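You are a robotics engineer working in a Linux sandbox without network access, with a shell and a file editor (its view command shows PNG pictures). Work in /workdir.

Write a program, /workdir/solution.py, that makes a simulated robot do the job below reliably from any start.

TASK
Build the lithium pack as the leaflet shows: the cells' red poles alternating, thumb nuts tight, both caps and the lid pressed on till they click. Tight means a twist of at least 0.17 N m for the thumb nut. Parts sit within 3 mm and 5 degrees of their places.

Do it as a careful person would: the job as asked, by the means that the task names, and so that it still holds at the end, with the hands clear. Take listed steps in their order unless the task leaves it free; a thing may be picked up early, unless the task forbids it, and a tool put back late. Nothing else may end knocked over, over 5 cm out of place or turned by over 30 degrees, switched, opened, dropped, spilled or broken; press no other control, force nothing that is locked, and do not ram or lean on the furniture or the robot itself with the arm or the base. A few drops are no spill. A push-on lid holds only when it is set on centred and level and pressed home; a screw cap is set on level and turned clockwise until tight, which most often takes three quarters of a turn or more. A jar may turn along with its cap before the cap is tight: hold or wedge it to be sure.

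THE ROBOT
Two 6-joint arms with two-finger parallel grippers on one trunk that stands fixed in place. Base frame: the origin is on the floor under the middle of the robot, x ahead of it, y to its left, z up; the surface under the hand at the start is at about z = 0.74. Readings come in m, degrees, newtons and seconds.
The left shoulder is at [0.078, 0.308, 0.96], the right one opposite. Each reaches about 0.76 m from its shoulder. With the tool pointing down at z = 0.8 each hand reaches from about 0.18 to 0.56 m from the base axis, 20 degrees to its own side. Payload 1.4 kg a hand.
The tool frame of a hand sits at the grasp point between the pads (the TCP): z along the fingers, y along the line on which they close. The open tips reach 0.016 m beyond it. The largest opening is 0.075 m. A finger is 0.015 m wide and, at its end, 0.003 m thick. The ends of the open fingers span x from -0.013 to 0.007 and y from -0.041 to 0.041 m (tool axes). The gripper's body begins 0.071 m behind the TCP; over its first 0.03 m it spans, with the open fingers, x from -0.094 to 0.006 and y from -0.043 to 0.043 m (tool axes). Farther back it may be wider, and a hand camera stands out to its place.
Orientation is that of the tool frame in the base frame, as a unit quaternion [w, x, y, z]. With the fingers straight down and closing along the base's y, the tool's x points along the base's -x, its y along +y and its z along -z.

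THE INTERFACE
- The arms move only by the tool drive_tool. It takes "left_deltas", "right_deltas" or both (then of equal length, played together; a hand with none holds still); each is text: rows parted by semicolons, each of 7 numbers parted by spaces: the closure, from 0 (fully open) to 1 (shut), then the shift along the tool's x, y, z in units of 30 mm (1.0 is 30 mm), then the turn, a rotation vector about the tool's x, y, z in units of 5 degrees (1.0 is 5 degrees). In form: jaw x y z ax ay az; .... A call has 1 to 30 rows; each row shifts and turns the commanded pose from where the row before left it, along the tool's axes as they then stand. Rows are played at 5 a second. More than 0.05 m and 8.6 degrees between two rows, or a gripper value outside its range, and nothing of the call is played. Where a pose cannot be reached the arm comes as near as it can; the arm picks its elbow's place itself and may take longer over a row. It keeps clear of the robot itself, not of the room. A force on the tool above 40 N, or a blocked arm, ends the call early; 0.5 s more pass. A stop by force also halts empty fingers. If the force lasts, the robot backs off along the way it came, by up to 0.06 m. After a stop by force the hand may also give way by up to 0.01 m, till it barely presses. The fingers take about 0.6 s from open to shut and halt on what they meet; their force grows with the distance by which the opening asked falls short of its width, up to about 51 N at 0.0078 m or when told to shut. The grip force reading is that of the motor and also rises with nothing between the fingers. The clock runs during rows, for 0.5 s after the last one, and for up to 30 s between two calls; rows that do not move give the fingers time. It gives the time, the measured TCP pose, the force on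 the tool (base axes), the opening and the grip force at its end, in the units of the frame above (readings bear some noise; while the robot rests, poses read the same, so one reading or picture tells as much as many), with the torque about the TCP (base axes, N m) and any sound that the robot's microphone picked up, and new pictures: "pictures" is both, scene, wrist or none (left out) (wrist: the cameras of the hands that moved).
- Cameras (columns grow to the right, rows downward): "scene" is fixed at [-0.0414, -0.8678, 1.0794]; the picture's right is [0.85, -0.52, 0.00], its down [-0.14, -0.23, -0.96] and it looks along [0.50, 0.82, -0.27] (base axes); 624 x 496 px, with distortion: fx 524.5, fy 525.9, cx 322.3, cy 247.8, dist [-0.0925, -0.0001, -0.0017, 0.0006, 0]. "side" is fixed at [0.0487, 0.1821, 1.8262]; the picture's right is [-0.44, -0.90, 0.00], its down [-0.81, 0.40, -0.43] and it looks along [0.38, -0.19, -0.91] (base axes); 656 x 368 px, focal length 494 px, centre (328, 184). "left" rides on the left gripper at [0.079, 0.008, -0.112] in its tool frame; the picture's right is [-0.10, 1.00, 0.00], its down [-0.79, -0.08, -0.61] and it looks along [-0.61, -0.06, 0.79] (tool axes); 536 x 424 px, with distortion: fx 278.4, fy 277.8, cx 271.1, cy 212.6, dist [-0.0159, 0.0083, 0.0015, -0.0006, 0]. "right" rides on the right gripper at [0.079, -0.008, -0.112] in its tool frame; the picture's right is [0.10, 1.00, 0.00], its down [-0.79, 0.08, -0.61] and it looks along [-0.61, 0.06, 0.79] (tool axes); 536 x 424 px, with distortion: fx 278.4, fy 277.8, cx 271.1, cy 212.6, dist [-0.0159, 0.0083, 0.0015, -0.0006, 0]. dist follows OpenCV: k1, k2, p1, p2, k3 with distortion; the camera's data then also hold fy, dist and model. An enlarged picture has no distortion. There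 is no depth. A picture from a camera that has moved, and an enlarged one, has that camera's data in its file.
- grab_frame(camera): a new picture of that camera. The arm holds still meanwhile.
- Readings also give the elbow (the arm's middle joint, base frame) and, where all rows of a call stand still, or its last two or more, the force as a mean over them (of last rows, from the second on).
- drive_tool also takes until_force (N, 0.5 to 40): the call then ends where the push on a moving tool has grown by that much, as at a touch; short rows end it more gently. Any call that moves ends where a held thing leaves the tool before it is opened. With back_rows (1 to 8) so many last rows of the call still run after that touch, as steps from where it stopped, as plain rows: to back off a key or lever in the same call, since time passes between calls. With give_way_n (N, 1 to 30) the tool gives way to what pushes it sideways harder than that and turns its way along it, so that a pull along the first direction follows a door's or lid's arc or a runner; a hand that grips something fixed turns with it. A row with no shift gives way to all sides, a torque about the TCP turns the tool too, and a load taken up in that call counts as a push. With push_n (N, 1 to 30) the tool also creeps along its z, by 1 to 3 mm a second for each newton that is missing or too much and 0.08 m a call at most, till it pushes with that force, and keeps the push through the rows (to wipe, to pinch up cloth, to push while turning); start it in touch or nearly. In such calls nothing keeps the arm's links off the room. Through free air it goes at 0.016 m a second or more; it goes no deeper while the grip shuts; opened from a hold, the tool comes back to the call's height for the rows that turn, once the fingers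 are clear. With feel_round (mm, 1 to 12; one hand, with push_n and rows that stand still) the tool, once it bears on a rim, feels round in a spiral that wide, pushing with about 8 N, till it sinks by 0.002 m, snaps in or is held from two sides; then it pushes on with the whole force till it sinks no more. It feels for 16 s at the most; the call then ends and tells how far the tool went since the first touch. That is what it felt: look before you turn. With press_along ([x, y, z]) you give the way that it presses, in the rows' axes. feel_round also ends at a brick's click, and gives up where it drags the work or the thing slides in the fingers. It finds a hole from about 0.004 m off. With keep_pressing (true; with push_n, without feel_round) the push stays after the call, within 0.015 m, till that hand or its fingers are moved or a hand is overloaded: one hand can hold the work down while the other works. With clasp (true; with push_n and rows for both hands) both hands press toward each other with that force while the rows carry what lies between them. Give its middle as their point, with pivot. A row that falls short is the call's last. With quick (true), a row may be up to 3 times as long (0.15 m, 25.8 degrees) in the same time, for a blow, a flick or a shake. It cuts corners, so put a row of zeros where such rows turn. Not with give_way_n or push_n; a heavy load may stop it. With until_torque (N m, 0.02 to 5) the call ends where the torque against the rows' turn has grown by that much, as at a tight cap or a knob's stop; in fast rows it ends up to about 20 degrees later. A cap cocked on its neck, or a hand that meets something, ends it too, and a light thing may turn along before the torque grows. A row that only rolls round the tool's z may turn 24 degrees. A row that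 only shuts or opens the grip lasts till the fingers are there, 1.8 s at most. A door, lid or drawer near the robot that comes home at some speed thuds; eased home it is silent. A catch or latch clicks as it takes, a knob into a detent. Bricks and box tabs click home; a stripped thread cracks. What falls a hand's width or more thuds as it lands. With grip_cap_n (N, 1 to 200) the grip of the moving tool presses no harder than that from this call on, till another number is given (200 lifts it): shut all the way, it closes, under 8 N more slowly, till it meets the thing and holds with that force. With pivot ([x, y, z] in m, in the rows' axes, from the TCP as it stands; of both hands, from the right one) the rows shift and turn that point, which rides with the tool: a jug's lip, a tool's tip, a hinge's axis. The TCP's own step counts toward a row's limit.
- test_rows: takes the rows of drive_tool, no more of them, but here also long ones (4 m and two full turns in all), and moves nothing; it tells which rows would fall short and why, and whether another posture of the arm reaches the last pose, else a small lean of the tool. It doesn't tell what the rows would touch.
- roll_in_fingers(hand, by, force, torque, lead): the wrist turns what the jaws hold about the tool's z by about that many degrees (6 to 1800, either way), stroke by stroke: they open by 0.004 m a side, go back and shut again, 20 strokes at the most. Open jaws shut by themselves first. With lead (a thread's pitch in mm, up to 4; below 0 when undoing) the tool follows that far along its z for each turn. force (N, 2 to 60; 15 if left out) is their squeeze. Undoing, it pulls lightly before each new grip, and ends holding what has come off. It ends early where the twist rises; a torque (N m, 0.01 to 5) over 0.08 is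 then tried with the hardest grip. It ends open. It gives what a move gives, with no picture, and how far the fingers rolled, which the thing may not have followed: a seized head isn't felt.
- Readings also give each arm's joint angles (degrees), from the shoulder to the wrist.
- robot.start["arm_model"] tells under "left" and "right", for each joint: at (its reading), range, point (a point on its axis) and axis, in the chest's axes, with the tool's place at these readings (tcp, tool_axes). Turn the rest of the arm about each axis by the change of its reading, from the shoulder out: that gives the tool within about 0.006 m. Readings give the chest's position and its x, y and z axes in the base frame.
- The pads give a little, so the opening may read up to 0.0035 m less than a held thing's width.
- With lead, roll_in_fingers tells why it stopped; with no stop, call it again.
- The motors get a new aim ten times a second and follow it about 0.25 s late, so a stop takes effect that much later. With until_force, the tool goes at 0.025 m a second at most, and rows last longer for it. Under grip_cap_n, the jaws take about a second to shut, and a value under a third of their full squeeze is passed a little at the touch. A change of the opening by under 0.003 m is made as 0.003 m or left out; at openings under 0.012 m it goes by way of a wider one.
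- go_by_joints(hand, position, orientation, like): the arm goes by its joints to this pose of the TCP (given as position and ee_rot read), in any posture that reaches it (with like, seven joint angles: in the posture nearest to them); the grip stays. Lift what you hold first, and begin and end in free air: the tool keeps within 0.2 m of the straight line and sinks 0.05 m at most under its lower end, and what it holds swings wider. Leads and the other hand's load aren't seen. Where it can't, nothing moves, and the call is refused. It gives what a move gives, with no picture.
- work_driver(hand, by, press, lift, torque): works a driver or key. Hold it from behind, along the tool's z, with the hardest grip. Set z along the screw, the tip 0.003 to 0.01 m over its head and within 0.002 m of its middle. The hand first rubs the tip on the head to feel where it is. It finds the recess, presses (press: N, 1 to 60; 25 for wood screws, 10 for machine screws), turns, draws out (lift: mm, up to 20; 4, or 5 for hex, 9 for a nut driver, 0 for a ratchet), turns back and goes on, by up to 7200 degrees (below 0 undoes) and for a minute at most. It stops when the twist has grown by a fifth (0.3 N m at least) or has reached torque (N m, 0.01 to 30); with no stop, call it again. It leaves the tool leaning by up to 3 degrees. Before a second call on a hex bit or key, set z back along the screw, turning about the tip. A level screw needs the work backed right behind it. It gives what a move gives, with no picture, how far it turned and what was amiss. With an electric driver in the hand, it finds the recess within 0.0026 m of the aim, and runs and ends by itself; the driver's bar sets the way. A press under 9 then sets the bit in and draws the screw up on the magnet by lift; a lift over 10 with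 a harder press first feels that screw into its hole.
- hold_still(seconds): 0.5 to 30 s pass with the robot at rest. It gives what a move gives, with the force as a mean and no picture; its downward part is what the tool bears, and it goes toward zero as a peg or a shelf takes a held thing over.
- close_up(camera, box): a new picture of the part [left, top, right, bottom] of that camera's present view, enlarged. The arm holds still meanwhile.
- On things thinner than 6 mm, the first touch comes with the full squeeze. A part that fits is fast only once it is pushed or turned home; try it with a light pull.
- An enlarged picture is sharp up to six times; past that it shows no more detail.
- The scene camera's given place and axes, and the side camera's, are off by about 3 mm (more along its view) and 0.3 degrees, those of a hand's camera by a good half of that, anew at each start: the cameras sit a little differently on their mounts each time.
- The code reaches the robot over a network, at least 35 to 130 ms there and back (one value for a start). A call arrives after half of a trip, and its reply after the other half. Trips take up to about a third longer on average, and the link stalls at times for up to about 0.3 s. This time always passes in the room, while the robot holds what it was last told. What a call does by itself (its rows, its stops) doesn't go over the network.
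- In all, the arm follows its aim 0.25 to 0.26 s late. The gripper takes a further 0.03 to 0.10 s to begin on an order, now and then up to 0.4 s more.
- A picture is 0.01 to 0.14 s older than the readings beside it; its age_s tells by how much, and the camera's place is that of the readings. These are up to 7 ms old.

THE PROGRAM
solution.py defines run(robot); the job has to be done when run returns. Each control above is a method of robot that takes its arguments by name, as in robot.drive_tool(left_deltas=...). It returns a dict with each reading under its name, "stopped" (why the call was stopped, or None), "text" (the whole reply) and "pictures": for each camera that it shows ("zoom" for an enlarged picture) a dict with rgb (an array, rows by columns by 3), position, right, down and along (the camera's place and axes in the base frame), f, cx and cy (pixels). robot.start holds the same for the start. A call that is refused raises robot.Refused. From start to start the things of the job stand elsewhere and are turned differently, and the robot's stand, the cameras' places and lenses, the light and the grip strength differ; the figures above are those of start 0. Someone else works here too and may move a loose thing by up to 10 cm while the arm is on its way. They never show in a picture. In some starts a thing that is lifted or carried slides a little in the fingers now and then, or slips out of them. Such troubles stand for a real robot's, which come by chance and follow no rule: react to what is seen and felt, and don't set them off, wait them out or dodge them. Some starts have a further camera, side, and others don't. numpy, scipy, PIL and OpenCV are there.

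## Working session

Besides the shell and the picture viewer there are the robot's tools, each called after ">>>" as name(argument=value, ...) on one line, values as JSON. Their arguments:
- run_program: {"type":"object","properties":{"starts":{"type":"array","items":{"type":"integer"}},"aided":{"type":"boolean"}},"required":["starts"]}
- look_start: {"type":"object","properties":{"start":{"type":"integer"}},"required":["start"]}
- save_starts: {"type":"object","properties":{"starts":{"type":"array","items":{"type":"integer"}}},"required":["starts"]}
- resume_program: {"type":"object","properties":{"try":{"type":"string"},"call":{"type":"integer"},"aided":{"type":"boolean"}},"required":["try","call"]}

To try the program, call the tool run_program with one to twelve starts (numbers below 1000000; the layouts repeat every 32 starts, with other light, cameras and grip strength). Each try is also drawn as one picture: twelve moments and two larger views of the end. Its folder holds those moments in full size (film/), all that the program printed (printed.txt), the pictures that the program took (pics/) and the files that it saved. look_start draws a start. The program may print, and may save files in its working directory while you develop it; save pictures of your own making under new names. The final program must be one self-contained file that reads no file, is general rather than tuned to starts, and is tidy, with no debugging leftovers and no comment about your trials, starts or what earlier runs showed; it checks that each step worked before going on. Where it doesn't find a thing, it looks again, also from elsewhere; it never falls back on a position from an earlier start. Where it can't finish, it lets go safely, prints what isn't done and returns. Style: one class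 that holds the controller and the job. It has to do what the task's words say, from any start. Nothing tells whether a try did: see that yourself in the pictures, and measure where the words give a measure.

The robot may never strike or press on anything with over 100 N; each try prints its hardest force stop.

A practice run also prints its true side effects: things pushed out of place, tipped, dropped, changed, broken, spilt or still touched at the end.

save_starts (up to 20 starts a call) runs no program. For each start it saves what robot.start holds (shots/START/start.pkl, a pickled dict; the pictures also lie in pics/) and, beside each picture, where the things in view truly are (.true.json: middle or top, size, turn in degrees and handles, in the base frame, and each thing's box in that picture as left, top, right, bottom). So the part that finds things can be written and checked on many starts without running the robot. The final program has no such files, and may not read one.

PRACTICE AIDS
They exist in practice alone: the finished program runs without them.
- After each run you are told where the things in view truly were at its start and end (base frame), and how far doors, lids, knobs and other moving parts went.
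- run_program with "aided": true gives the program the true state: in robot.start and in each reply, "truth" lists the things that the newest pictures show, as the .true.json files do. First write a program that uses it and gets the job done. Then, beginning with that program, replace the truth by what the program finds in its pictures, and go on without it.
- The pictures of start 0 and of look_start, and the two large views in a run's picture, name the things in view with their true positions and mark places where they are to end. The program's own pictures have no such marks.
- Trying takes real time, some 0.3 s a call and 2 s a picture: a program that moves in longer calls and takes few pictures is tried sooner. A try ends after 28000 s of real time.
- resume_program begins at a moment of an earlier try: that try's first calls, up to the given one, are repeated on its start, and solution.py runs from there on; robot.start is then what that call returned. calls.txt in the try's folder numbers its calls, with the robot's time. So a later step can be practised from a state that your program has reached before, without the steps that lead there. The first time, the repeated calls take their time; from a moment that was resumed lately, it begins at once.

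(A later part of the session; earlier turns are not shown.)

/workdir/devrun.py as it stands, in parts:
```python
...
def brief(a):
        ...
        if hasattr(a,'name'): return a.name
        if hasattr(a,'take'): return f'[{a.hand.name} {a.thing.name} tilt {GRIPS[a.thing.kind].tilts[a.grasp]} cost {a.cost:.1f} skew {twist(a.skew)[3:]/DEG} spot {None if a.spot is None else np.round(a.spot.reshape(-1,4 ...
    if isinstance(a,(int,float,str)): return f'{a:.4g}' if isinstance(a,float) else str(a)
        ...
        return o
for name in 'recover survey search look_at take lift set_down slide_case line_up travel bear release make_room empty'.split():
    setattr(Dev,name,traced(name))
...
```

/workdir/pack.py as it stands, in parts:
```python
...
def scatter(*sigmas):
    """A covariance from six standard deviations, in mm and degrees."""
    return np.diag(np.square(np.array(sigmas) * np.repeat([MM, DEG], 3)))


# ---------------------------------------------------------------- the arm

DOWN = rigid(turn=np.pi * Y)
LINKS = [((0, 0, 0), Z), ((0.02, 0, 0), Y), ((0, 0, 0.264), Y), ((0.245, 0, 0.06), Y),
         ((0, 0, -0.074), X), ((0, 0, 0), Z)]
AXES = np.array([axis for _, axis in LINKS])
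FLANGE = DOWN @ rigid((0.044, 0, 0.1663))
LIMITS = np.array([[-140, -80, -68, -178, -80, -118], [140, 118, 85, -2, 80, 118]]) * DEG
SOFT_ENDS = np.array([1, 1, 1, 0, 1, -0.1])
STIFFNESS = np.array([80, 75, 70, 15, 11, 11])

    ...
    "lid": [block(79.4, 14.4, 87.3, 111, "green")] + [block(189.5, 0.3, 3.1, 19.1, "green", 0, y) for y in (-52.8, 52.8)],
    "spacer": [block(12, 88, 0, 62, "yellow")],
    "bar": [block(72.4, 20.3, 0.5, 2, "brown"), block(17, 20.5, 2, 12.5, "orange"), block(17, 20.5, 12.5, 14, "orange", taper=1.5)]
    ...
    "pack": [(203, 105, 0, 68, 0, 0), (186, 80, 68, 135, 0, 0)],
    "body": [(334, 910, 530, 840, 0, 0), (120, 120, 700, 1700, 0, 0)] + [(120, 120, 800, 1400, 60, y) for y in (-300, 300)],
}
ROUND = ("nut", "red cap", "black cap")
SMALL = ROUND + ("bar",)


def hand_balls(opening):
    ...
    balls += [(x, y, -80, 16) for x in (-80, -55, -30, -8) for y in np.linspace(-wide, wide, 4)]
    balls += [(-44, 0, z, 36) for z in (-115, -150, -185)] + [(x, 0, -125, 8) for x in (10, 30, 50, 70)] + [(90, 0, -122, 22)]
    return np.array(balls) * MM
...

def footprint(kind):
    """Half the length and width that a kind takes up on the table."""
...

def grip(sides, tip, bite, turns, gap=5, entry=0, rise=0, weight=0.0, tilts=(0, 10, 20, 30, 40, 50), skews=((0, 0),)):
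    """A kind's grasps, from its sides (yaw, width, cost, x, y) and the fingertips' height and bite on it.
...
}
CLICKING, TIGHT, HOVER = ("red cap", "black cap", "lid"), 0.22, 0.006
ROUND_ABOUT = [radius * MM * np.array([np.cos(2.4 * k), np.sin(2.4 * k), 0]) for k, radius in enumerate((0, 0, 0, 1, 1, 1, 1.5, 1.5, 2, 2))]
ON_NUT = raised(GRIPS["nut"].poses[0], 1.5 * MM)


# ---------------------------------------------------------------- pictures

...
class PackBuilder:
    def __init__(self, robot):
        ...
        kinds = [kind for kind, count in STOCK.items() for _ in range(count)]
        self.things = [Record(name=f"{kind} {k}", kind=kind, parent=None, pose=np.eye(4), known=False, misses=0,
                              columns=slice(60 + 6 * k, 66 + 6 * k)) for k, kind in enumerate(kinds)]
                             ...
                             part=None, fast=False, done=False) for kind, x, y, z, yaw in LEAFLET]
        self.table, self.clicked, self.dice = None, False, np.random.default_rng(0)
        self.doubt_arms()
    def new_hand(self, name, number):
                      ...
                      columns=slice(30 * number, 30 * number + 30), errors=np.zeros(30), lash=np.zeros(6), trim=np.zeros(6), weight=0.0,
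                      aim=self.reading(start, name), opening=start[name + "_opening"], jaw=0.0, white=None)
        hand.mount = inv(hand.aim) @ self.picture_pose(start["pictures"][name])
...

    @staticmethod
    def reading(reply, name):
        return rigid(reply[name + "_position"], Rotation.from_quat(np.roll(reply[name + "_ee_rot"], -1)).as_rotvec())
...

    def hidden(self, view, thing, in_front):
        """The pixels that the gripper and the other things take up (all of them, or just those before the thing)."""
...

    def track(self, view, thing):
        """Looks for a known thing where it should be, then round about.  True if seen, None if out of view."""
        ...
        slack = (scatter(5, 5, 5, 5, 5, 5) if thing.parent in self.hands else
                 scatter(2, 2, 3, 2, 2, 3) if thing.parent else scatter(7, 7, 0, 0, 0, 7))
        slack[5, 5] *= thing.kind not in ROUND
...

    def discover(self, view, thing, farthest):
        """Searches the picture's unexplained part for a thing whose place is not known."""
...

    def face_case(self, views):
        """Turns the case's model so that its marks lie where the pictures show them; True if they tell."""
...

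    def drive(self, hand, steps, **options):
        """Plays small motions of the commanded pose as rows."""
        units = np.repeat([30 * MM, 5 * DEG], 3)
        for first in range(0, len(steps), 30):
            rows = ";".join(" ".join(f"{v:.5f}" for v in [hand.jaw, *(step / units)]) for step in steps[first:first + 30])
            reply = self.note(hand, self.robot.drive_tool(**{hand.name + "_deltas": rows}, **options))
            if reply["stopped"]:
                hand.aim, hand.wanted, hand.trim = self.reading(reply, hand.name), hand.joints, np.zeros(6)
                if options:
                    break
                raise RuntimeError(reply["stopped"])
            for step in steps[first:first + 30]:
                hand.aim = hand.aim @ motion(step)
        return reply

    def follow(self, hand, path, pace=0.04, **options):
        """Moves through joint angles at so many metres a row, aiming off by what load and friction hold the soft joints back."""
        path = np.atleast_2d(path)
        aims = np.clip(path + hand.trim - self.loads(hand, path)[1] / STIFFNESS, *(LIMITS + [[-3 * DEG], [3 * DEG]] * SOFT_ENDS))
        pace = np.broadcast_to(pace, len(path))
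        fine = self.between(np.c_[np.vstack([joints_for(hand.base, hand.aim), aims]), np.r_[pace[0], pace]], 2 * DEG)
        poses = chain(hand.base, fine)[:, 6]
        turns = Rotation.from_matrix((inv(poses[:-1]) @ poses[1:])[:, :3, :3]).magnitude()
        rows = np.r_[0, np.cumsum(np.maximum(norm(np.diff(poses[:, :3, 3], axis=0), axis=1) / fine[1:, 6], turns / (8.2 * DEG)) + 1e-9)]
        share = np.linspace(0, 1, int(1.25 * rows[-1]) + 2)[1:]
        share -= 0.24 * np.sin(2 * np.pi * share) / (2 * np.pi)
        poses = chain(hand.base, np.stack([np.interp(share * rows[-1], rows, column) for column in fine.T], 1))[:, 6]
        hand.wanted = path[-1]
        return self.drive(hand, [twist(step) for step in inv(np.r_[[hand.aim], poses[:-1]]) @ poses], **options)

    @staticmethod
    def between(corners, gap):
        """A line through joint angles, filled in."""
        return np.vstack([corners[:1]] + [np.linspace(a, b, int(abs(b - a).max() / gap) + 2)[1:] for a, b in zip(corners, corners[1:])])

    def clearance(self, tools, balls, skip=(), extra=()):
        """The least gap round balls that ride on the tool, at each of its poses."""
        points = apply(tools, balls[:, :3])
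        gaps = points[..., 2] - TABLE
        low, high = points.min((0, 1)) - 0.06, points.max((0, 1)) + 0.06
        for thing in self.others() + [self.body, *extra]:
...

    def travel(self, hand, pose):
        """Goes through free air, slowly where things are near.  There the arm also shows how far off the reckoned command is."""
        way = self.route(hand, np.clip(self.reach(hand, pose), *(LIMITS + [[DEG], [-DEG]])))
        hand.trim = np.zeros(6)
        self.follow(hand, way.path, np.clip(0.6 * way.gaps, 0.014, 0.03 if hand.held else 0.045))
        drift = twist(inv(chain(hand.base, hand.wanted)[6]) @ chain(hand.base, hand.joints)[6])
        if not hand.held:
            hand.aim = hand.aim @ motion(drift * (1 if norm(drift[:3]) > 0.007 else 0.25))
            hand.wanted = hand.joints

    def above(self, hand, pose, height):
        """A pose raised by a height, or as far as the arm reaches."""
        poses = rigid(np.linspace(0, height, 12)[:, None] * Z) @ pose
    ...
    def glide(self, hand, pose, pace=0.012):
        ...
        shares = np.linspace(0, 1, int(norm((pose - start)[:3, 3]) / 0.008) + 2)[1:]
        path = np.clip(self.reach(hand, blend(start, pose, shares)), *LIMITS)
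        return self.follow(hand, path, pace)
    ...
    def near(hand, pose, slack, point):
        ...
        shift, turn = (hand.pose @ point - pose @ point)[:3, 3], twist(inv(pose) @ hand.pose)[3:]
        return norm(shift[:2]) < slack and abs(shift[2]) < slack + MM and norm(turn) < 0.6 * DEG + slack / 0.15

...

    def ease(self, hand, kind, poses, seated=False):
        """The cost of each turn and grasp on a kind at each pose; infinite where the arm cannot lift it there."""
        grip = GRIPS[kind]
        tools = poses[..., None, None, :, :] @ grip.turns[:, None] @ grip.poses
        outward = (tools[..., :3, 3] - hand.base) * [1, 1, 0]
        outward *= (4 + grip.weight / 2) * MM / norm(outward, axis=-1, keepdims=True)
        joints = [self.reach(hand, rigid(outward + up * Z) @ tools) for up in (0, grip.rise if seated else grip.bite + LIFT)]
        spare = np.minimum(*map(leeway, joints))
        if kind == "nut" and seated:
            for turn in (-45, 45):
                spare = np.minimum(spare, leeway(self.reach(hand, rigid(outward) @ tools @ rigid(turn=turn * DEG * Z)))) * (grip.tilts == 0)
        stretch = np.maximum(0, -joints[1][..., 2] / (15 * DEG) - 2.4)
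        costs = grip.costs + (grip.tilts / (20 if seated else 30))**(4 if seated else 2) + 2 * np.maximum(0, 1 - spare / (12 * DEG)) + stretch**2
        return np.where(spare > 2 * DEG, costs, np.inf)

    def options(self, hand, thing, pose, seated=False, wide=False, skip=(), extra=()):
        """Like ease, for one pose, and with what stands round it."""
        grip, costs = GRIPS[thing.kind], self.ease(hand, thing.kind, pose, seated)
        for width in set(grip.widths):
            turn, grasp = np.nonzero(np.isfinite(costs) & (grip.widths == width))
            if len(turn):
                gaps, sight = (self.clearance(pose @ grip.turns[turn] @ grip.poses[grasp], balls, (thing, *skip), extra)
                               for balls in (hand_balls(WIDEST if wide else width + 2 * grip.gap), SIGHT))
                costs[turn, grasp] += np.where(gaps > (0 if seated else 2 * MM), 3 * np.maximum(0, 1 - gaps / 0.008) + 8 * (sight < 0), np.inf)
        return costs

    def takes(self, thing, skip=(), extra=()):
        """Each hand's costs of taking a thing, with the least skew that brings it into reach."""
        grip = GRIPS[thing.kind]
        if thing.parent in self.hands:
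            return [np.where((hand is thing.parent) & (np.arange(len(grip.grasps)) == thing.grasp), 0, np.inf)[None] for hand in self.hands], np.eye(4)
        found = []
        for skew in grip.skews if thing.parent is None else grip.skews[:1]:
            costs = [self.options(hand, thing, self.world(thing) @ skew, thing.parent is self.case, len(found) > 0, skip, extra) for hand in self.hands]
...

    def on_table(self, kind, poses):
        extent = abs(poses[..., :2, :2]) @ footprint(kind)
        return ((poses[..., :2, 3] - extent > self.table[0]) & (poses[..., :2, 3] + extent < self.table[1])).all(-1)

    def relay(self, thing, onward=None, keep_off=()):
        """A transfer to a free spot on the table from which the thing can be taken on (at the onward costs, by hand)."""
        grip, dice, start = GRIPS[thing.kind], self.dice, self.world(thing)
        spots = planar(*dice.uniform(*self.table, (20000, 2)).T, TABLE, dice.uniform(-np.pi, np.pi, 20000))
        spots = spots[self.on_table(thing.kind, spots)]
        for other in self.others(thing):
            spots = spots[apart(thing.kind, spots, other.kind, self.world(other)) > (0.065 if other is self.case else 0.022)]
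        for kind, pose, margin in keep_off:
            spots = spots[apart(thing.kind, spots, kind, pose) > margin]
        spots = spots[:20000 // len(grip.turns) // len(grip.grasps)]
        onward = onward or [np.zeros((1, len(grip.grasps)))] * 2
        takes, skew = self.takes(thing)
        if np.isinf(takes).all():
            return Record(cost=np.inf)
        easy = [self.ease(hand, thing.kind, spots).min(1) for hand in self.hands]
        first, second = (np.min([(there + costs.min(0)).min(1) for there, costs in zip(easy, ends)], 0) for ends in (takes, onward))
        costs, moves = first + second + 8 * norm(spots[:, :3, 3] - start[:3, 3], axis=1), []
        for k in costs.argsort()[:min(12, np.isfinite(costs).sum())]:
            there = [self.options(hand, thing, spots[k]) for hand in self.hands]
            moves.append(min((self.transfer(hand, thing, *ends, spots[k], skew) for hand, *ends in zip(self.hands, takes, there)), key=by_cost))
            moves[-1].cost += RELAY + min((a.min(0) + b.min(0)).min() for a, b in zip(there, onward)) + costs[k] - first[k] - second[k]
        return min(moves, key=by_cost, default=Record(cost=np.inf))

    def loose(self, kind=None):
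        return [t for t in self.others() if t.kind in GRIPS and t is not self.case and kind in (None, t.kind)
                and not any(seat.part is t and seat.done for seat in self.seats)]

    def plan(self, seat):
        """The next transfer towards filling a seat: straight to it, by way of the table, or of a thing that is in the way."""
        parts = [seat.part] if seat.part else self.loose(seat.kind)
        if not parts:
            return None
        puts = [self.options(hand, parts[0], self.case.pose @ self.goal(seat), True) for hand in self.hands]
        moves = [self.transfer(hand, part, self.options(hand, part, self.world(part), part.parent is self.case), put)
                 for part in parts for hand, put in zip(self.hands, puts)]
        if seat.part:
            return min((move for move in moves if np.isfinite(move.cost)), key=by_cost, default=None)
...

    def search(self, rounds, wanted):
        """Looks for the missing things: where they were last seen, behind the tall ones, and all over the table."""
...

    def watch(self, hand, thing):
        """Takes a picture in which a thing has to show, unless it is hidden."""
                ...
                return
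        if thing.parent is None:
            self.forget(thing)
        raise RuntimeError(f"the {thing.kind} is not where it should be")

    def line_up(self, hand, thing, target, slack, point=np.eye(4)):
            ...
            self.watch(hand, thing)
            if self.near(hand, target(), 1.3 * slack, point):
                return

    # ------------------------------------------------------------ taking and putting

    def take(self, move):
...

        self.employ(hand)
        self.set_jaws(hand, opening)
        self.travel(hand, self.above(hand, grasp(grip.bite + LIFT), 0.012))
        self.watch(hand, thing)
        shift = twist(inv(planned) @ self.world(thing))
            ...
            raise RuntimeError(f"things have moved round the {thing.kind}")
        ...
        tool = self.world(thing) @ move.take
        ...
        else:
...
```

```bash
cd /workdir && cp -r src src_v1 && cp pack.py pack_v1.py && cat > ed.py <<'EOF'
"""tiny edit helper: sub(file, old, new); cut(file, first, last_exclusive, new)"""
def sub(f,old,new):
    p=f'/workdir/src/{f}.py'; s=open(p).read(); assert s.count(old)==1,(f,old,s.count(old)); open(p,'w').write(s.replace(old,new))
def cut(f,a,b,new):
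    p=f'/workdir/src/{f}.py'; s=open(p).read(); assert s.count(a)==1,(f,a,s.count(a)); i=s.index(a); j=s.index(b,i+1) if b else len(s)
    open(p,'w').write(s[:i]+new+s[j:])
EOF
cat > e1.py <<'EOF'
from ed import *
sub('10_head','''* np.repeat([MM, DEG], 3)))

''','''* np.repeat([MM, DEG], 3)))


def own_axes(pose, spread):
    """Turns a covariance from the room's axes to those of a pose."""
    axes = np.kron(np.eye(2), pose[:3, :3])
    return axes.T @ spread @ axes

''')
cut('10_head','LIMITS = np','STIFFNESS','''LIMITS = np.array([[-140, -80, -62, -178, -80, -118], [140, 118, 85, -2, 80, 118]]) * DEG
FARTHEST_AIMS = np.array([[-143, -83, -70, -178, -83, -117.7], [143, 118, 88, -2, 83, 117.7]]) * DEG
''')
sub('30_shapes','"spacer": [block(12, 88, 0, 62, "yellow")],','"spacer": [block(12, 88, 0, 62, "yellow")] + [block(8, 5.7, 62, 62.05, "dark", 0, y) for y in range(-36, 37, 9)],')
sub('30_shapes','(334, 910, 530, 840, 0, 0)','(340, 920, 530, 856, 0, 0)')
sub('30_shapes','(90, 0, -122, 22)','(90, 0, -122, 20)')
sub('30_shapes','''ROUND = ("nut"''','''# How high a fallen part lies on other things.
DECKS = {"rack": 10, "cell": 105, "lid": 87}
ROUND = ("nut"''')
cut('30_shapes','def footprint',None,'''BOUNDS = {kind: np.percentile(box_points(boxes), (0, 100), 0) for kind, boxes in BOXES.items()}


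def footprint(kind, poses):
    """The middle and the half edges of the box round a kind, seen from above."""
    low, high = BOUNDS[kind]
    return apply(poses, (low + high)[None] / 2)[..., 0, :2], poses[..., :2, :3] * (high - low) / 2


def apart(kind, poses, other_kind, other_pose):
    """The gap between two footprints; about zero where they overlap."""
    (middle, edges), (other_middle, other_edges) = footprint(kind, poses), footprint(other_kind, other_pose)
    ways = np.concatenate(np.broadcast_arrays(poses[..., :2, :3], other_pose[:2, :3]), -1)
    edges = np.concatenate(np.broadcast_arrays(edges, other_edges), -1)
    return (abs((middle - other_middle)[..., None, :] @ ways)[..., 0, :] - abs(np.swapaxes(edges, -1, -2) @ ways).sum(-2)).max(-1)
''')
cut('35_job','def grip(','CLICKING,','''def toppled(kind, turn):
    """The pose of a kind that has turned over and lies on the origin."""
    corners = apply(rigid(turn=turn * DEG), assemble(SOLIDS[kind]).corners)
    low, high = corners.min(0), corners.max(0)
    return rigid(-np.r_[(low + high)[:2] / 2, low[2]], turn * DEG)


def resting(sides, tip, bite, tilts, rest=np.eye(4)):
    """One way for a kind to rest, with grasps on its sides (yaw, width, cost, x, y) at the fingertips' height and bite."""
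    grasps = []
    for (yaw, width, cost, x, y), tilt in product(sides, np.array(tilts) * DEG):
        height = tip + bite / 2 * np.cos(tilt) + max(5 * np.sin(tilt), -7 * np.sin(tilt))
        pose = inv(rest) @ planar(x * MM, y * MM, height * MM, yaw * DEG) @ rigid(turn=-tilt * Y) @ DOWN @ rigid((bite / 2 - 16) * MM * Z)
        grasps.append((pose, width * MM, cost))
    return Record(rest=rest, grasps=grasps, bite=bite * MM, middle=rigid((tip + bite / 2) * MM * Z))


def grip(turns, upright, *fallen, gap=5, entry=0, rise=0, weight=0.0, skews=((0, 0),)):
    """How a kind is handled.  A grasp that suits two of its rests turns it from one to the other.

    It looks the same in so many turns.  The fingers open by gap on each side.  Its seat takes it from entry
    above, and it clears the pack at rise.  Where it is hard to reach, the closing fingers may skew and lean it."""
    poses, widths, costs = map(np.array, zip(*(grasp for way in (upright, *fallen) for grasp in way.grasps)))
    return Record(poses=poses, widths=widths, costs=costs, rests=np.array([way.rest for way in (upright, *fallen)]),
                  turns=planar(0, 0, 0, np.arange(turns) * 2 * np.pi / turns), bite=upright.bite, gap=gap * MM,
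                  entry=entry * MM, rise=max(entry + 10, rise) * MM, weight=weight,
                  skews=[upright.middle @ rigid(turn=skew * DEG * Z) @ rigid(turn=lean * DEG * Y) @ inv(upright.middle) for skew, lean in skews])


def round_grip(kind, width, tip, bite, middle, entry):
    sides = [(0, width, 0, 0, 0)]
    return grip(24, resting(sides, tip, bite, ROLLING),
                resting([(yaw, width, 0, middle, 0) for yaw in (0, 180)], (width - bite) / 2, bite, (0, 25), toppled(kind, 90 * Y)),
                resting(sides, bite - 6.5, bite, (-40, 45), toppled(kind, 180 * Y)), entry=entry)


TILTS = (-20, 0, 10, 20, 30, 40, 50)
ROLLING = TILTS + (-45, -40, 45)
GRIPS = {
    "case": grip(2, resting([(yaw, 8, 0, 97.5, 0) for yaw in (90, -90)] + [(yaw, 12, 1, x, 46.5) for yaw in (0, 180) for x in (-25, 25)],
                            48, 20, (0, 15, 30)), gap=8),
    "spacer": grip(2, resting([(90, 12, 0, 0, 0)], 42, 20, ROLLING),
                   resting([(yaw, 62, 0, 0, 0) for yaw in (90, -90)], 2, 9, (-45, -40, 0, 25, 45, 50), toppled("spacer", 90 * Y)),
                   resting([], 68, 20, (), toppled("spacer", 90 * X)), gap=7, entry=64),
    "cell": grip(1, resting([(yaw, 36, 0, 0, 0) for yaw in (90, -90)], 73, 27, TILTS), gap=4, entry=64, rise=120, weight=5.7,
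                 skews=list(product((0, 20, -20), (0, 10, -10, 20, -20)))),
    "bar": grip(2, resting([(90, 17, 0, 0, 0), (0, 20.5, 2.5, 0, 0)], 3.5, 10, ROLLING),
                resting([(yaw, 13.5, 0, 0, 0) for yaw in (0, 180)], 5, 12, (0, 20, 40), toppled("bar", 90 * X)),
                entry=10, skews=[(skew, 0) for skew in (0, 20, -20)]),
    "nut": round_grip("nut", 21.5, 15, 9, 6, entry=8),
    "red cap": round_grip("red cap", 22, 8, 14, -1, entry=10),
    "black cap": round_grip("black cap", 22, 8, 14, -1, entry=10),
    "lid": grip(2, resting([(0, 14.4, 0, 0, 0)], 90, 21, TILTS[1:] + (60,)), gap=7, entry=11, rise=85, weight=1.5,
                skews=[(skew, 0) for skew in (0, 20, -20, 35, -35, 50, -50)]),
}
''')
cut('35_job','ROUND_ABOUT =',None,'''ROUND_ABOUT = [radius * MM * np.array([np.cos(2.4 * k), np.sin(2.4 * k), 0])
               for k, radius in enumerate((0, 0, 1.2, 1.2, 1.2, 2, 2, 2, 2.6, 2.6))]
ON_NUT = raised(GRIPS["nut"].poses[TILTS.index(0)], 1.5 * MM)

''')

# ---- class
sub('60_class','known=False, misses=0,','known=False, lost=False, misses=0,')
sub('60_class','self.table, self.clicked, self.dice = None, False, np','self.table, self.clicked, self.tried, self.dice = None, False, [], np')
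sub('60_class','jaw=0.0, white=None)','''jaw=0.0, white=None,
                      posture=start[name + "_joint angles"], adrift=False)''')
sub('60_class','if thing.parent else scatter(7, 7, 0, 0, 0, 7))','if thing.parent else own_axes(thing.pose, scatter(7, 7, 0, 0, 0, 7)))')
cut('60_class','    def hidden(','    def track(','''    def hidden(self, view, thing, in_front, paints=range(len(PAINTS))):
        """The pixels that the gripper and the other things' paints take up (all of them, or just those before the thing)."""
        others = self.others(thing) + [self.body]
        first = [thing] + self.riders(thing) if in_front else []
        scene = render(view.lens, view.whole, self.items(view, first + others), 0.5)
        taken = self.widen((scene.owner >= len(first)) & np.isin(scene.paint, paints), 1).repeat(2, 0).repeat(2, 1)
        return view.blocked | taken[:view.whole[1][1], :view.whole[1][0]]

''')
cut('60_class','    def discover(','    def face_case','''    def discover(self, view, thing, farthest=0.82):
        """Searches the picture's unexplained part for a thing whose place is not known."""
        paint, sign, radius = SIGNS[thing.kind]
        paint, pitch, last = PAINTS.index(paint), max(4, radius / 5) * MM, thing.pose
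        spots = np.stack(np.meshgrid(np.arange(0.13, farthest, pitch), np.arange(-0.72, 0.72, pitch), TABLE + sign[2] * MM), -1)[:, :, 0]
        hidden = self.hidden(view, thing, False, [paint] if thing.lost else range(len(PAINTS)))
        seen = apply(inv(view.hand.camera), spots)
        shade, inside = pick(np.where(hidden, -1, view.shades), project(view.lens, seen))
        near = np.any([norm(spots[..., :2] - hand.base[:2], axis=2) < 0.71 for hand in self.hands], 0) & (norm(seen, axis=2) < 0.62)
        likeness = LIKENESS[shade, paint] * (inside & (shade >= 0) & near)
        patch = np.subtract(*(cv2.GaussianBlur(likeness, (0, 0), radius * MM / pitch * k) for k in (0.5, 1.6)))
        peaks = np.argwhere((patch > 0.15) & (patch == cv2.dilate(patch, np.ones((7, 7)))))
        for row, column in sorted(peaks, key=lambda peak: -patch[tuple(peak)])[:6]:
            finds = []
            for pose, spread in self.places(view, thing, spots[row, column], hidden):
                if thing in (self.case, self.rack) and np.cos(heading(pose) - heading(last)) < 0:
                    pose = pose @ planar(0, 0, 0, np.pi)
                self.attach(thing, None, pose, spread)
                if thing is self.case:
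                    self.face_case([view])
                guess, rows = self.foresee(view.hand, thing)
                fit = self.align(view, thing, guess, rows @ self.covariance @ rows.T, np.zeros(6), 9)
                if fit and fit.count >= 20 and fit.quality > 0.6 and self.stands_free(view, thing, fit):
                    finds.append(Record(cost=-fit.quality, pose=thing.pose, spread=spread, rows=rows, fit=fit))
            if finds:
                best = min(finds, key=by_cost)
                self.attach(thing, None, best.pose, best.spread)
                self.correct(best.rows, best.fit)
                for rider in self.riders(thing):
                    rider.known = True
                view.seen.append(thing)
                return True
        thing.pose, thing.known = last, False
        return False

    def places(self, view, thing, spot, hidden):
        """The poses at which a thing fills a patch seen towards a spot.  A lost part may have toppled, or lie on something."""
        _, sign, radius = SIGNS[thing.kind]
        eye, points = view.hand.camera[:3, 3], self.surface(thing, self.riders(thing))
        fallen = thing.lost and thing.kind in SMALL + ("spacer",)
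        decks = [other for other in self.others(thing) if fallen and other.kind in DECKS]
        for rest, deck in product(GRIPS[thing.kind].rests if fallen else [np.eye(4)], [None] + decks):
            middle = apply(rest, np.array([sign]) * MM)[0]
            level = self.world(deck)[2, 3] + DECKS[deck.kind] * MM if deck else TABLE
            origin, rest = rigid(eye + (spot - eye) * (eye[2] - level - middle[2]) / (eye[2] - spot[2])), rigid(-middle) @ rest
            if deck and apart(thing.kind, origin @ rest, deck.kind, self.world(deck)) > MM:
                continue
            ground = scatter(0, 0, 4, 6, 6, 0) if deck else ON_TABLE
            roam = scatter(radius / 2, radius / 2, 0, 0, 0, 120 * (thing.kind not in ROUND or abs(rest[2, 2]) < 0.5)) + ground * bool(deck)
            seen = inv(view.hand.camera) @ origin
            step = motion(best_step(lambda steps: agreement(view, points, seen @ motion(steps) @ rest, hidden)[0], roam, 900))
            merit, covered, whole = agreement(view, points, seen @ step @ rest, hidden)
            if covered > 0.6 * whole and merit > 0.15 * covered:
                for yaw in (0, np.pi)[:1 + (abs(rest[2, 2]) < 0.5)]:
                    pose = origin @ step @ planar(0, 0, 0, yaw) @ rest
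                    yield pose, own_axes(pose, scatter(15, 15, 0, 0, 0, 15) + ground)

    def stands_free(self, view, thing, fit):
        """A small part has bare table round it, which its drawing on the leaflet has not."""
        if thing.kind not in SMALL:
            return True
        middle = planar(*footprint(thing.kind, view.hand.camera @ fit.pose)[0], TABLE, np.arange(40) * 9 * DEG)
        ring = apply(inv(view.hand.camera) @ middle, np.array([[0.016, 0, 0], [0.022, 0, 0]]))
        shade, inside = pick(np.where(self.hidden(view, None, False), -1, view.shades), project(view.lens, ring))
        shade = shade[inside & (shade >= 0)]
        grounds = [0] if self.world(thing)[0, 3] > 0.53 else [0, PAINTS.index("white")]
        return fit.quality > 0.75 and (LIKENESS[shade][:, grounds].max(1).mean() > 0.65 if len(shade) > 15 else thing.lost)

    def forget(self, thing):
        """Gives up a thing's place; once the table is mapped, it counts as lost."""
        thing.pose, thing.parent, thing.known, thing.lost = self.world(thing), None, False, self.table is not None
        for seat in self.seats:
            if seat.part is thing:
                seat.part, seat.fast, seat.done = None, False, False

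    def study(self, view, farthest=0.82):
        """Follows the known things in a picture and searches it for the missing ones."""
        self.prepare(view)
        self.register(view)
        for thing in self.things[::-1]:
            if thing.known and self.track(view, thing) is False and not any(rider in view.seen for rider in self.riders(thing)):
                thing.misses += 1
                if thing.misses > 1 and not thing.parent and (thing is not self.rack or self.riders(thing)):
                    self.forget(thing)
        for kind in STOCK:
            for thing in self.of_kind(kind):
                if not thing.known and not self.discover(view, thing, farthest):
                    break
        return view

    def look(self, hand):
        """Takes and studies a picture.  How a lost part rests is told from an enlarged one."""
        poses = [thing.known and thing.parent for thing in self.things]
        view = self.study(self.take_picture(hand))
        return view

''')
EOF
python3 e1.py && grep -n "known" src/60_class.py | head -40
```

```text
24:        self.things = [Record(name=f"{kind} {k}", kind=kind, parent=None, pose=np.eye(4), known=False, lost=False, misses=0,
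98:        """Takes in new joint readings; the play in the joints is the less known the more they moved."""
124:        thing.parent, thing.pose, thing.known, thing.misses = parent, pose, True, 0
197:        """The known things but for this one and what rides on it."""
198:        return [t for t in self.things if t.known and t is not thing and (thing is None or t.parent is not thing)]
265:        """Looks for a known thing where it should be, then round about.  True if seen, None if out of view."""
323:        """Searches the picture's unexplained part for a thing whose place is not known."""
351:                    rider.known = True
354:        thing.pose, thing.known = last, False
392:        thing.pose, thing.parent, thing.known, thing.lost = self.world(thing), None, False, self.table is not None
398:        """Follows the known things in a picture and searches it for the missing ones."""
402:            if thing.known and self.track(view, thing) is False and not any(rider in view.seen for rider in self.riders(thing)):
408:                if not thing.known and not self.discover(view, thing, farthest):
414:        poses = [thing.known and thing.parent for thing in self.things]
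470:                thing.known &= thing.kind not in SMALL
478:        if self.case.known:
```

```bash
cd /workdir && cat > e2.py <<'EOF'
from ed import *
sub('30_shapes','SMALL = ROUND + ("bar",)\n','SMALL = ROUND + ("bar",)\nTOPPLING = SMALL + ("spacer",)\n')
sub('60_class','''        fallen = thing.lost and thing.kind in SMALL + ("spacer",)
        decks = [other for other in self.others(thing) if fallen and other.kind in DECKS]
        for rest, deck in product(GRIPS[thing.kind].rests if fallen else''','''        decks = [other for other in self.others(thing) if thing.lost and other.kind in DECKS]
        for rest, deck in product(GRIPS[thing.kind].rests if thing.lost else''')
sub('60_class','''once the table is mapped, it counts as lost."""
        thing.pose, thing.parent, thing.known, thing.lost = self.world(thing), None, False, self.table is not None
''','''after the survey, a light part counts as lost and may have toppled."""
        thing.pose, thing.parent, thing.known = self.world(thing), None, False
        thing.lost = thing.kind in TOPPLING and self.table is not None
''')
sub('60_class','A lost part may have toppled, or lie on something.','A lost part may rest in any way, also on other things.')
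sub('60_class','''            for thing in self.of_kind(kind):
                if not thing.known and not self.discover''','''            for thing in sorted(self.of_kind(kind), key=attrgetter("lost"), reverse=True):
                if not thing.known and not thing.parent and not self.discover''')
cut('60_class','        poses = [thing.known and','    def face_case','''        view = self.study(self.take_picture(hand))
        for thing in [thing for thing in view.seen if thing.lost]:
            pixels, size = project(view.lens, apply(self.foresee(hand, thing)[0], self.shapes[thing.kind].corners)), view.whole[1]
            half = size * np.clip(1.2 * (np.ptp(pixels, axis=0) / size).max(), 0.12, 0.5)
            middle = np.clip(pixels.mean(0), half, size - half)
            enlarged = self.take_picture(hand, np.r_[middle - half, middle + half])
            self.forget(thing)
            self.prepare(enlarged)
            thing.lost = not self.discover(enlarged, thing)
        return view

''')

# ---- motion
cut('70_motion','    def drive(','        pace = np.broadcast_to','''    def drive(self, hand, steps, **options):
        """Plays small motions of the commanded pose as rows.  A stop, or a row that falls short, sets the command adrift."""
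        units = np.repeat([30 * MM, 5 * DEG], 3)
        for first in range(0, len(steps), 30):
            rows = ";".join(" ".join(f"{v:.5f}" for v in [hand.jaw, *(step / units)]) for step in steps[first:first + 30])
            reply = self.note(hand, self.robot.drive_tool(**{hand.name + "_deltas": rows}, **options))
            hand.adrift |= bool(reply["stopped"]) or "out of reach" in reply["text"]
            if reply["stopped"]:
                hand.wanted = hand.joints
                if options:
                    break
                raise RuntimeError(reply["stopped"])
            for step in steps[first:first + 30]:
                hand.aim = hand.aim @ motion(step)
        return reply

    def aims(self, hand, joints):
        """What to command for these joint angles, given what load and friction hold the soft joints back."""
        return np.clip(joints + hand.trim - self.loads(hand, joints)[1] / STIFFNESS, *FARTHEST_AIMS)

    def anchor(self, hand):
        """Commands the wanted pose outright, so that the rows go on from a known one."""
        hand.trim, hand.adrift = np.zeros(6), False
        hand.aim = chain(hand.base, self.aims(hand, hand.wanted))[6]
        turn = Rotation.from_matrix(hand.aim[:3, :3]).as_quat()
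        try:
            self.note(hand, self.robot.go_by_joints(hand=hand.name, position=hand.aim[:3, 3].tolist(),
                                                    orientation=np.roll(turn, 1).tolist(), like=list(hand.posture)))
        except self.robot.Refused:
            hand.aim = chain(hand.base, hand.joints)[6]

    def follow(self, hand, path, pace=0.04, **options):
        """Moves through joint angles at so many metres a row."""
        if hand.adrift:
            self.anchor(hand)
        path = np.atleast_2d(path)
''')
sub('70_motion','hand.aim), aims])','hand.aim), self.aims(hand, path)])')
cut('70_motion','    def travel(','    def above','''    def travel(self, hand, pose):
        """Goes through free air, slowly where things are near, and checks that the arm got there."""
        way = self.route(hand, np.clip(self.reach(hand, pose), *(LIMITS + [[DEG], [-DEG]])))
        hand.trim = np.zeros(6)
        self.follow(hand, way.path, np.clip(0.6 * way.gaps, 0.014, 0.03 if hand.held else 0.045))
        drift = twist(inv(chain(hand.base, hand.wanted)[6]) @ chain(hand.base, hand.joints)[6])
        hand.adrift |= norm(drift[:3]) > 0.008 or norm(drift[3:]) > 3 * DEG
        if norm(drift[:3]) > 0.03:
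            hand.wanted = hand.joints
            raise RuntimeError(f"the {hand.name} arm fell short")

''')
cut('70_motion','        path = np.clip(self.reach(hand, blend','    @staticmethod\n    def near','''        path = self.reach(hand, blend(start, pose, shares))
        if leeway(path[-1]) < -7 * DEG:
            raise RuntimeError(f"the {hand.name} arm does not reach")
        return self.follow(hand, path, pace)

''')
sub('70_motion','abs(shift[2]) < slack + MM','abs(shift[2]) < slack + 1.5 * MM')

# ---- planning
cut('75_plan','    def ease(','    def takes(','''    def ease(self, hand, kind, poses, seated=False):
        """The cost of each turn and grasp on a kind at each pose; infinite where the arm cannot lift it there."""
        grip, screwing = GRIPS[kind], kind == "nut" and seated
        tools, balls = poses[..., None, None, :, :] @ grip.turns[:, None] @ grip.poses, hand_balls(grip.widths.max() + 2 * grip.gap)
        tilts, costs = np.arccos(np.clip(-tools[..., 2, 2], -1, 1)) / DEG, np.full(tools.shape[:-2], np.inf)
        fair = tilts < (5 if screwing else 62)
        fair[fair] = (tools[fair][:, 2] @ np.c_[balls[:, :3], np.ones(len(balls))].T - balls[:, 3]).min(1) > TABLE
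        if fair.any():
            tools = tools[fair]
            outward = (tools[:, :3, 3] - hand.base) * [1, 1, 0]
            tools = rigid(outward * (4 + grip.weight / 2) * MM / norm(outward, axis=1)[:, None]) @ tools
            poses = [tools, raised(tools, grip.rise if seated else grip.bite + LIFT)]
            joints = self.reach(hand, np.array(poses + [tools @ planar(0, 0, 0, turn * DEG) for turn in (-45, 45) * screwing]))
            spare, stretch = leeway(joints).min(0), np.maximum(0, -joints[..., 2].min(0) / (15 * DEG) - 2.4)
            effort = (tilts[fair] / 20)**4 + 3 * stretch**2 if seated else (tilts[fair] / 30)**2 + stretch**2
            costs[fair] = np.where(spare > 2 * DEG, effort + 2 * np.maximum(0, 1 - spare / (12 * DEG)), np.inf)
        return costs + grip.costs

    def options(self, hand, thing, pose, seated=False, wide=False, skip=(), extra=()):
        """Like ease, for one pose, and with what stands round it.  A grasp that was tried there before costs more."""
        grip, costs = GRIPS[thing.kind], self.ease(hand, thing.kind, pose, seated)
        for width in set(grip.widths):
            turn, grasp = np.nonzero(np.isfinite(costs) & (grip.widths == width))
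            if len(turn):
                tools = pose @ grip.turns[turn] @ grip.poses[grasp]
                gaps, sight = (self.clearance(tools, balls, (thing, *skip), extra)
                               for balls in (hand_balls(WIDEST if wide else width + 2 * grip.gap), SIGHT))
                tries = sum(abs((tools - tool) * [1, 1, 1, 25]).max((1, 2)) < 0.3 for tool in self.tried)
                costs[turn, grasp] += np.where(gaps > (0 if seated else 2 * MM),
                                               3 * np.maximum(0, 1 - gaps / 0.008) + 8 * (sight < 0) + 2 * tries, np.inf)
        return costs

''')
sub('75_plan','np.arange(len(grip.grasps)) == thing.grasp','np.arange(len(grip.poses)) == thing.grasp')
cut('75_plan','    def on_table(','    def loose(','''    def on_table(self, kind, poses):
        middle, edges = footprint(kind, poses)
        return ((middle - abs(edges).sum(-1) > self.table[0]) & (middle + abs(edges).sum(-1) < self.table[1])).all(-1)

    def free_spots(self, thing, keep_off):
        """Poses for a thing on the bare table; for one that is not upright, in all its rests."""
        grip, dice = GRIPS[thing.kind], self.dice
        rests = grip.rests[:1 if self.world(thing)[2, 2] > 0.9 else None]
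        spots = planar(*dice.uniform(*self.table, (20000, 2)).T, TABLE, dice.uniform(-np.pi, np.pi, 20000)) @ dice.choice(rests, 20000)
        spots = spots[self.on_table(thing.kind, spots)]
        for kind, pose, margin in [*keep_off, *((t.kind, self.world(t), 0.065 if t is self.case else 0.022) for t in self.others(thing))]:
            spots = spots[apart(thing.kind, spots, kind, pose) > margin]
        return spots[:30000 * len(rests) // len(grip.turns) // len(grip.poses)]

    def relay(self, thing, onward=None, keep_off=()):
        """A transfer to a free spot from which the thing can be taken on, at the onward costs by hand and grasp.

        A toppled thing may need further relays until it is upright."""
        grip, start, spots = GRIPS[thing.kind], self.world(thing), self.free_spots(thing, keep_off)
        onward = [costs.min(0) for costs in onward] if onward else [np.where(grip.poses[:, 2, 2] < -0.8, 0, np.inf)] * 2
        takes, skew = self.takes(thing)
        if np.isinf(takes).all() or not len(spots):
            return Record(cost=np.inf)

        def cheapest(theres, ends):
            return np.min([(there + end).min(-1) for there, end in zip(theres, ends)], 0)

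        easy = [self.ease(hand, thing.kind, spots).min(1) for hand in self.hands]
        for _ in range(2 * (start[2, 2] < 0.9)):
            further = RELAY + cheapest(easy, onward)[:, None]
            onward = [np.minimum(end, (there + further).min(0)) for there, end in zip(easy, onward)]
        detour, moves = RELAY + 8 * norm(spots[:, :3, 3] - start[:3, 3], axis=1), []
        costs = cheapest(easy, [take.min(0) for take in takes]) + cheapest(easy, onward) + detour
        for k in costs.argsort()[:min(12, np.isfinite(costs).sum())]:
            there = [self.options(hand, thing, spots[k]) for hand in self.hands]
            moves.append(min((self.transfer(hand, thing, *ends, spots[k], skew) for hand, *ends in zip(self.hands, takes, there)), key=by_cost))
            moves[-1].cost += cheapest([costs.min(0) for costs in there], onward) + detour[k]
        return min(moves, key=by_cost, default=Record(cost=np.inf))

''')
sub('70_motion','gaps = points[..., 2] - TABLE\n','gaps = points[..., 2] - TABLE + 3 * MM\n')

# ---- job
cut('80_job','    def forget(','    def watch','')
sub('80_job','''        if thing.parent is None:
            self.forget(thing)
''','''        if thing.parent is None or thing.misses > 5 and thing.parent not in self.hands:
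            self.forget(thing)
''')
sub('80_job','''1.3 * slack, point):
                return
''','''1.3 * slack, point):
                return
        if not self.near(hand, target(), slack + 3 * MM, point):
            raise RuntimeError(f"the {hand.name} hand does not line up on the {thing.kind}")
''')
sub('80_job','''        self.employ(hand)
        self.set_jaws(hand, opening)
''','''        self.tried.append(grasp())
        self.employ(hand)
        self.set_jaws(hand, opening)
''')
sub('80_job','norm(shift[:3]) > 0.015 or abs(shift[5]) > 10 * DEG or','norm(shift[:3]) > 0.015 or norm(shift[3:]) > 10 * DEG or')
sub('80_job','        tool = self.world(thing) @ move.take\n','')
sub('80_job','            frame = inv(self.world(thing)) @ hand.pose\n','')
cut('80_job','    def release(','    @staticmethod\n    def turn_of','''    def release(self, hand, parent, level=None):
        """Lets the held thing's weight down and opens the fingers; it then rests upright, or as in a given pose."""
        thing, grip = hand.held, GRIPS[hand.held.kind]
        self.relax(hand)
        if level is None:
            level = (inv(parent.pose) if parent else np.eye(4)) @ self.world(thing)
            level = planar(*level[:2, 3], level[2, 3] if parent else TABLE, heading(level))
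        self.set_jaws(hand, grip.widths[thing.grasp] + 2 * grip.gap)
        self.hand_over(thing, parent, level, np.array([1, 1, parent is not None, 0, 0, 1]),
                       scatter(0.6, 0.6, 0.6 * bool(parent), 0.3, 0.3, 1), rigid(turn=-twist(level)[3:]))
        hand.held = None

    def withdraw(self, hand, thing):
        """Draws the open fingers clear of a thing and sees that it stays."""
        self.glide(hand, self.above(hand, hand.pose, GRIPS[thing.kind].bite + LIFT))
        self.watch(hand, thing)

    def set_down(self, move):
        """Puts the held thing on a free spot of the table."""
        hand, thing = move.hand, move.thing
        spot = move.spot @ move.put @ inv(GRIPS[thing.kind].poses[move.grasp]) @ self.turn_of(thing)
        self.travel(hand, raised(spot, 0.025) @ inv(thing.pose))
        self.look(hand)
        if any(apart(thing.kind, spot, other.kind, self.world(other)) < 0.005 for other in self.others(thing)):
            raise RuntimeError("the spot on the table is taken")
        self.settle(hand, raised(spot, 0.006) @ inv(thing.pose), 3 * MM, thing.pose)
        self.glide(hand, raised(spot, -0.004) @ inv(thing.pose), 0.005)
        if (self.world(thing) - spot)[2, 3] > 0.009:
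            self.tried.append(hand.pose)
            self.lift(hand, 0.03)
            raise RuntimeError("something lies on the spot on the table")
        self.release(hand, None, spot)
        self.withdraw(hand, thing)

''')
sub('80_job','''        self.travel(hand, self.above(hand, tool(grip.rise), 0.01))
''','''        self.tried.append(tool(0))
        self.travel(hand, self.above(hand, tool(grip.rise), 0.01))
''')
sub('80_job','< grip.entry - 0.003:','< grip.entry - 0.0035:')
sub('80_job','        self.relax(hand)\n        self.release(hand, None)\n','        self.release(hand, None)\n')
sub('80_job','            self.relax(hand)\n            self.release(hand, None if','            self.release(hand, None if')
sub('80_job','''        if move is None:
            for part in self.loose(seat.kind):
                self.forget(part)
            self.search(1, self.of_kind(seat.kind))
''','''        if move is None:
            for part in self.loose(seat.kind):
                self.forget(part)
            self.search(self.of_kind(seat.kind))
''')
cut('80_job','    def search(','    def watch','''    def search(self, wanted):
        """Looks for the missing things: where they were last seen, behind the lid, and all over the table."""
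        (near, right), (_, left) = self.table
        spots = [thing.pose[:2, 3] for thing in wanted if not thing.known and thing.pose[0, 3] > 0.1] * 2
        spots += [lid.pose[:2, 3] + (0.06, 0) for lid in self.loose("lid")]
        spots += [(near + x, y) for x in (0.33, 0.1) for y in np.linspace(right, left, 5)]
        for spot in spots:
            if not all(thing.known for thing in wanted):
                self.look_at(np.r_[spot + self.dice.normal(0, 0.02, 2), TABLE])

''')
sub('80_job','self.search(1, [thing','self.search([thing')
sub('80_job','self.search(1, self.things)','self.search(self.things)')
sub('80_job','for _ in range(10):\n            try','for _ in range(14):\n            try')
EOF
python3 e2.py && ./make.sh && sed -i 's/tilt {GRIPS\[a.thing.kind\].tilts\[a.grasp\]}/tilt {np.degrees(np.arcsin(-a.take[2,0])):.0f} g{a.grasp}/' devrun.py && sed -i "s/for name in 'recover survey/for name in 'anchor forget recover survey/" devrun.py && time python3 t2.py
```

```text
0: n=16 bias(-0,1,0.4) rms 0.5 l(0.56,-0.32) nut?(0.70,-0.32) r(0.46,-0.41) b(0.29,-0.48) table [[0.26, -0.482], [0.63, 0.438]] t=11
1: n=16 bias(-1,-0,-0.1) rms 0.6 l(0.39,-0.30) nut?(0.29,-0.46) r(0.39,-0.06) b(0.54,-0.31) table [[0.175, -0.457], [0.534, 0.44]] t=10
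2: n=16 bias(-1,-1,-0.2) rms 0.7 l(0.71,-0.29) nut?(0.55,-0.11) r(0.40,-0.34) b(0.38,-0.42) table [[0.258, -0.418], [0.628, 0.456]] t=10
3: n=16 bias(-0,0,0.1) rms 1.4 l(0.60,-0.34) nut?(0.66,-0.01) r(0.31,-0.31) b(0.31,-0.20) table [[0.258, -0.517], [0.628, 0.478]] t=7
4: n=16 bias(-1,1,-0.0) rms 0.4 l(0.53,-0.25) nut?(0.48,0.02) r(0.31,-0.26) b(0.37,-0.40) table [[0.175, -0.401], [0.526, 0.505]] t=8
5: n=16 bias(-0,-0,-0.1) rms 1.0 l(0.63,-0.49) nut?(0.44,-0.19) r(0.50,-0.47) b(0.49,-0.43) table [[0.308, -0.52], [0.678, 0.366]] t=11
6: n=16 bias(-2,-0,0.2) rms 0.7 l(0.39,-0.13) nut?(0.28,0.02) r(0.63,-0.16) b(0.40,-0.29) table [[0.258, -0.323], [0.628, 0.556]] t=8
7: n=16 bias(0,1,0.4) rms 0.6 l(0.55,-0.35) nut?(0.44,-0.15) r(0.31,-0.47) b(0.49,-0.20) table [[0.26, -0.471], [0.63, 0.493]] t=9
8: n=16 bias(-1,-1,-0.2) rms 0.6 l(0.68,-0.35) nut?(0.57,-0.24) r(0.46,-0.21) b(0.40,-0.13) table [[0.306, -0.428], [0.676, 0.33]] t=10
9: n=16 bias(-2,-0,0.2) rms 0.8 l(0.51,-0.27) NO:nut 18 r(0.24,-0.14) b(0.38,-0.23) table [[0.212, -0.459], [0.582, 0.455]] t=8
10: n=16 bias(-8,-0,-0.6) rms 0.5 l(0.46,-0.34) nut?(0.30,-0.46) r(0.37,-0.17) b(0.24,-0.30) table [[0.175, -0.465], [0.52, 0.402]] t=10
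11: n=16 bias(-0,-0,0.1) rms 0.8 l(0.52,-0.54) nut?(0.53,-0.38) r(0.35,-0.35) b(0.19,-0.48) table [[0.175, -0.618], [0.534, 0.351]] t=11
12: n=16 bias(-1,-0,0.0) rms 0.6 l(0.65,-0.30) nut?(0.36,-0.15) r(0.22,-0.04) b(0.42,-0.11) table [[0.214, -0.43], [0.584, 0.42]] t=10
13: n=16 bias(-1,0,0.0) rms 0.9 l(0.62,-0.43) nut?(0.43,-0.20) r(0.28,-0.50) b(0.42,-0.48) table [[0.26, -0.582], [0.63, 0.459]] t=12
14: n=16 bias(-1,-1,-0.1) rms 0.6 l(0.63,-0.35) nut?(0.42,-0.50) r(0.45,-0.46) b(0.31,-0.35) table [[0.212, -0.501], [0.582, 0.442]] t=11
15: n=16 bias(-2,1,0.4) rms 1.1 l(0.74,-0.33) nut?(0.41,-0.23) r(0.37,-0.32) b(0.33,-0.37) table [[0.306, -0.44], [0.676, 0.427]] t=8
real	1m21.278s
user	2m30.608s
sys	0m3.383s
```

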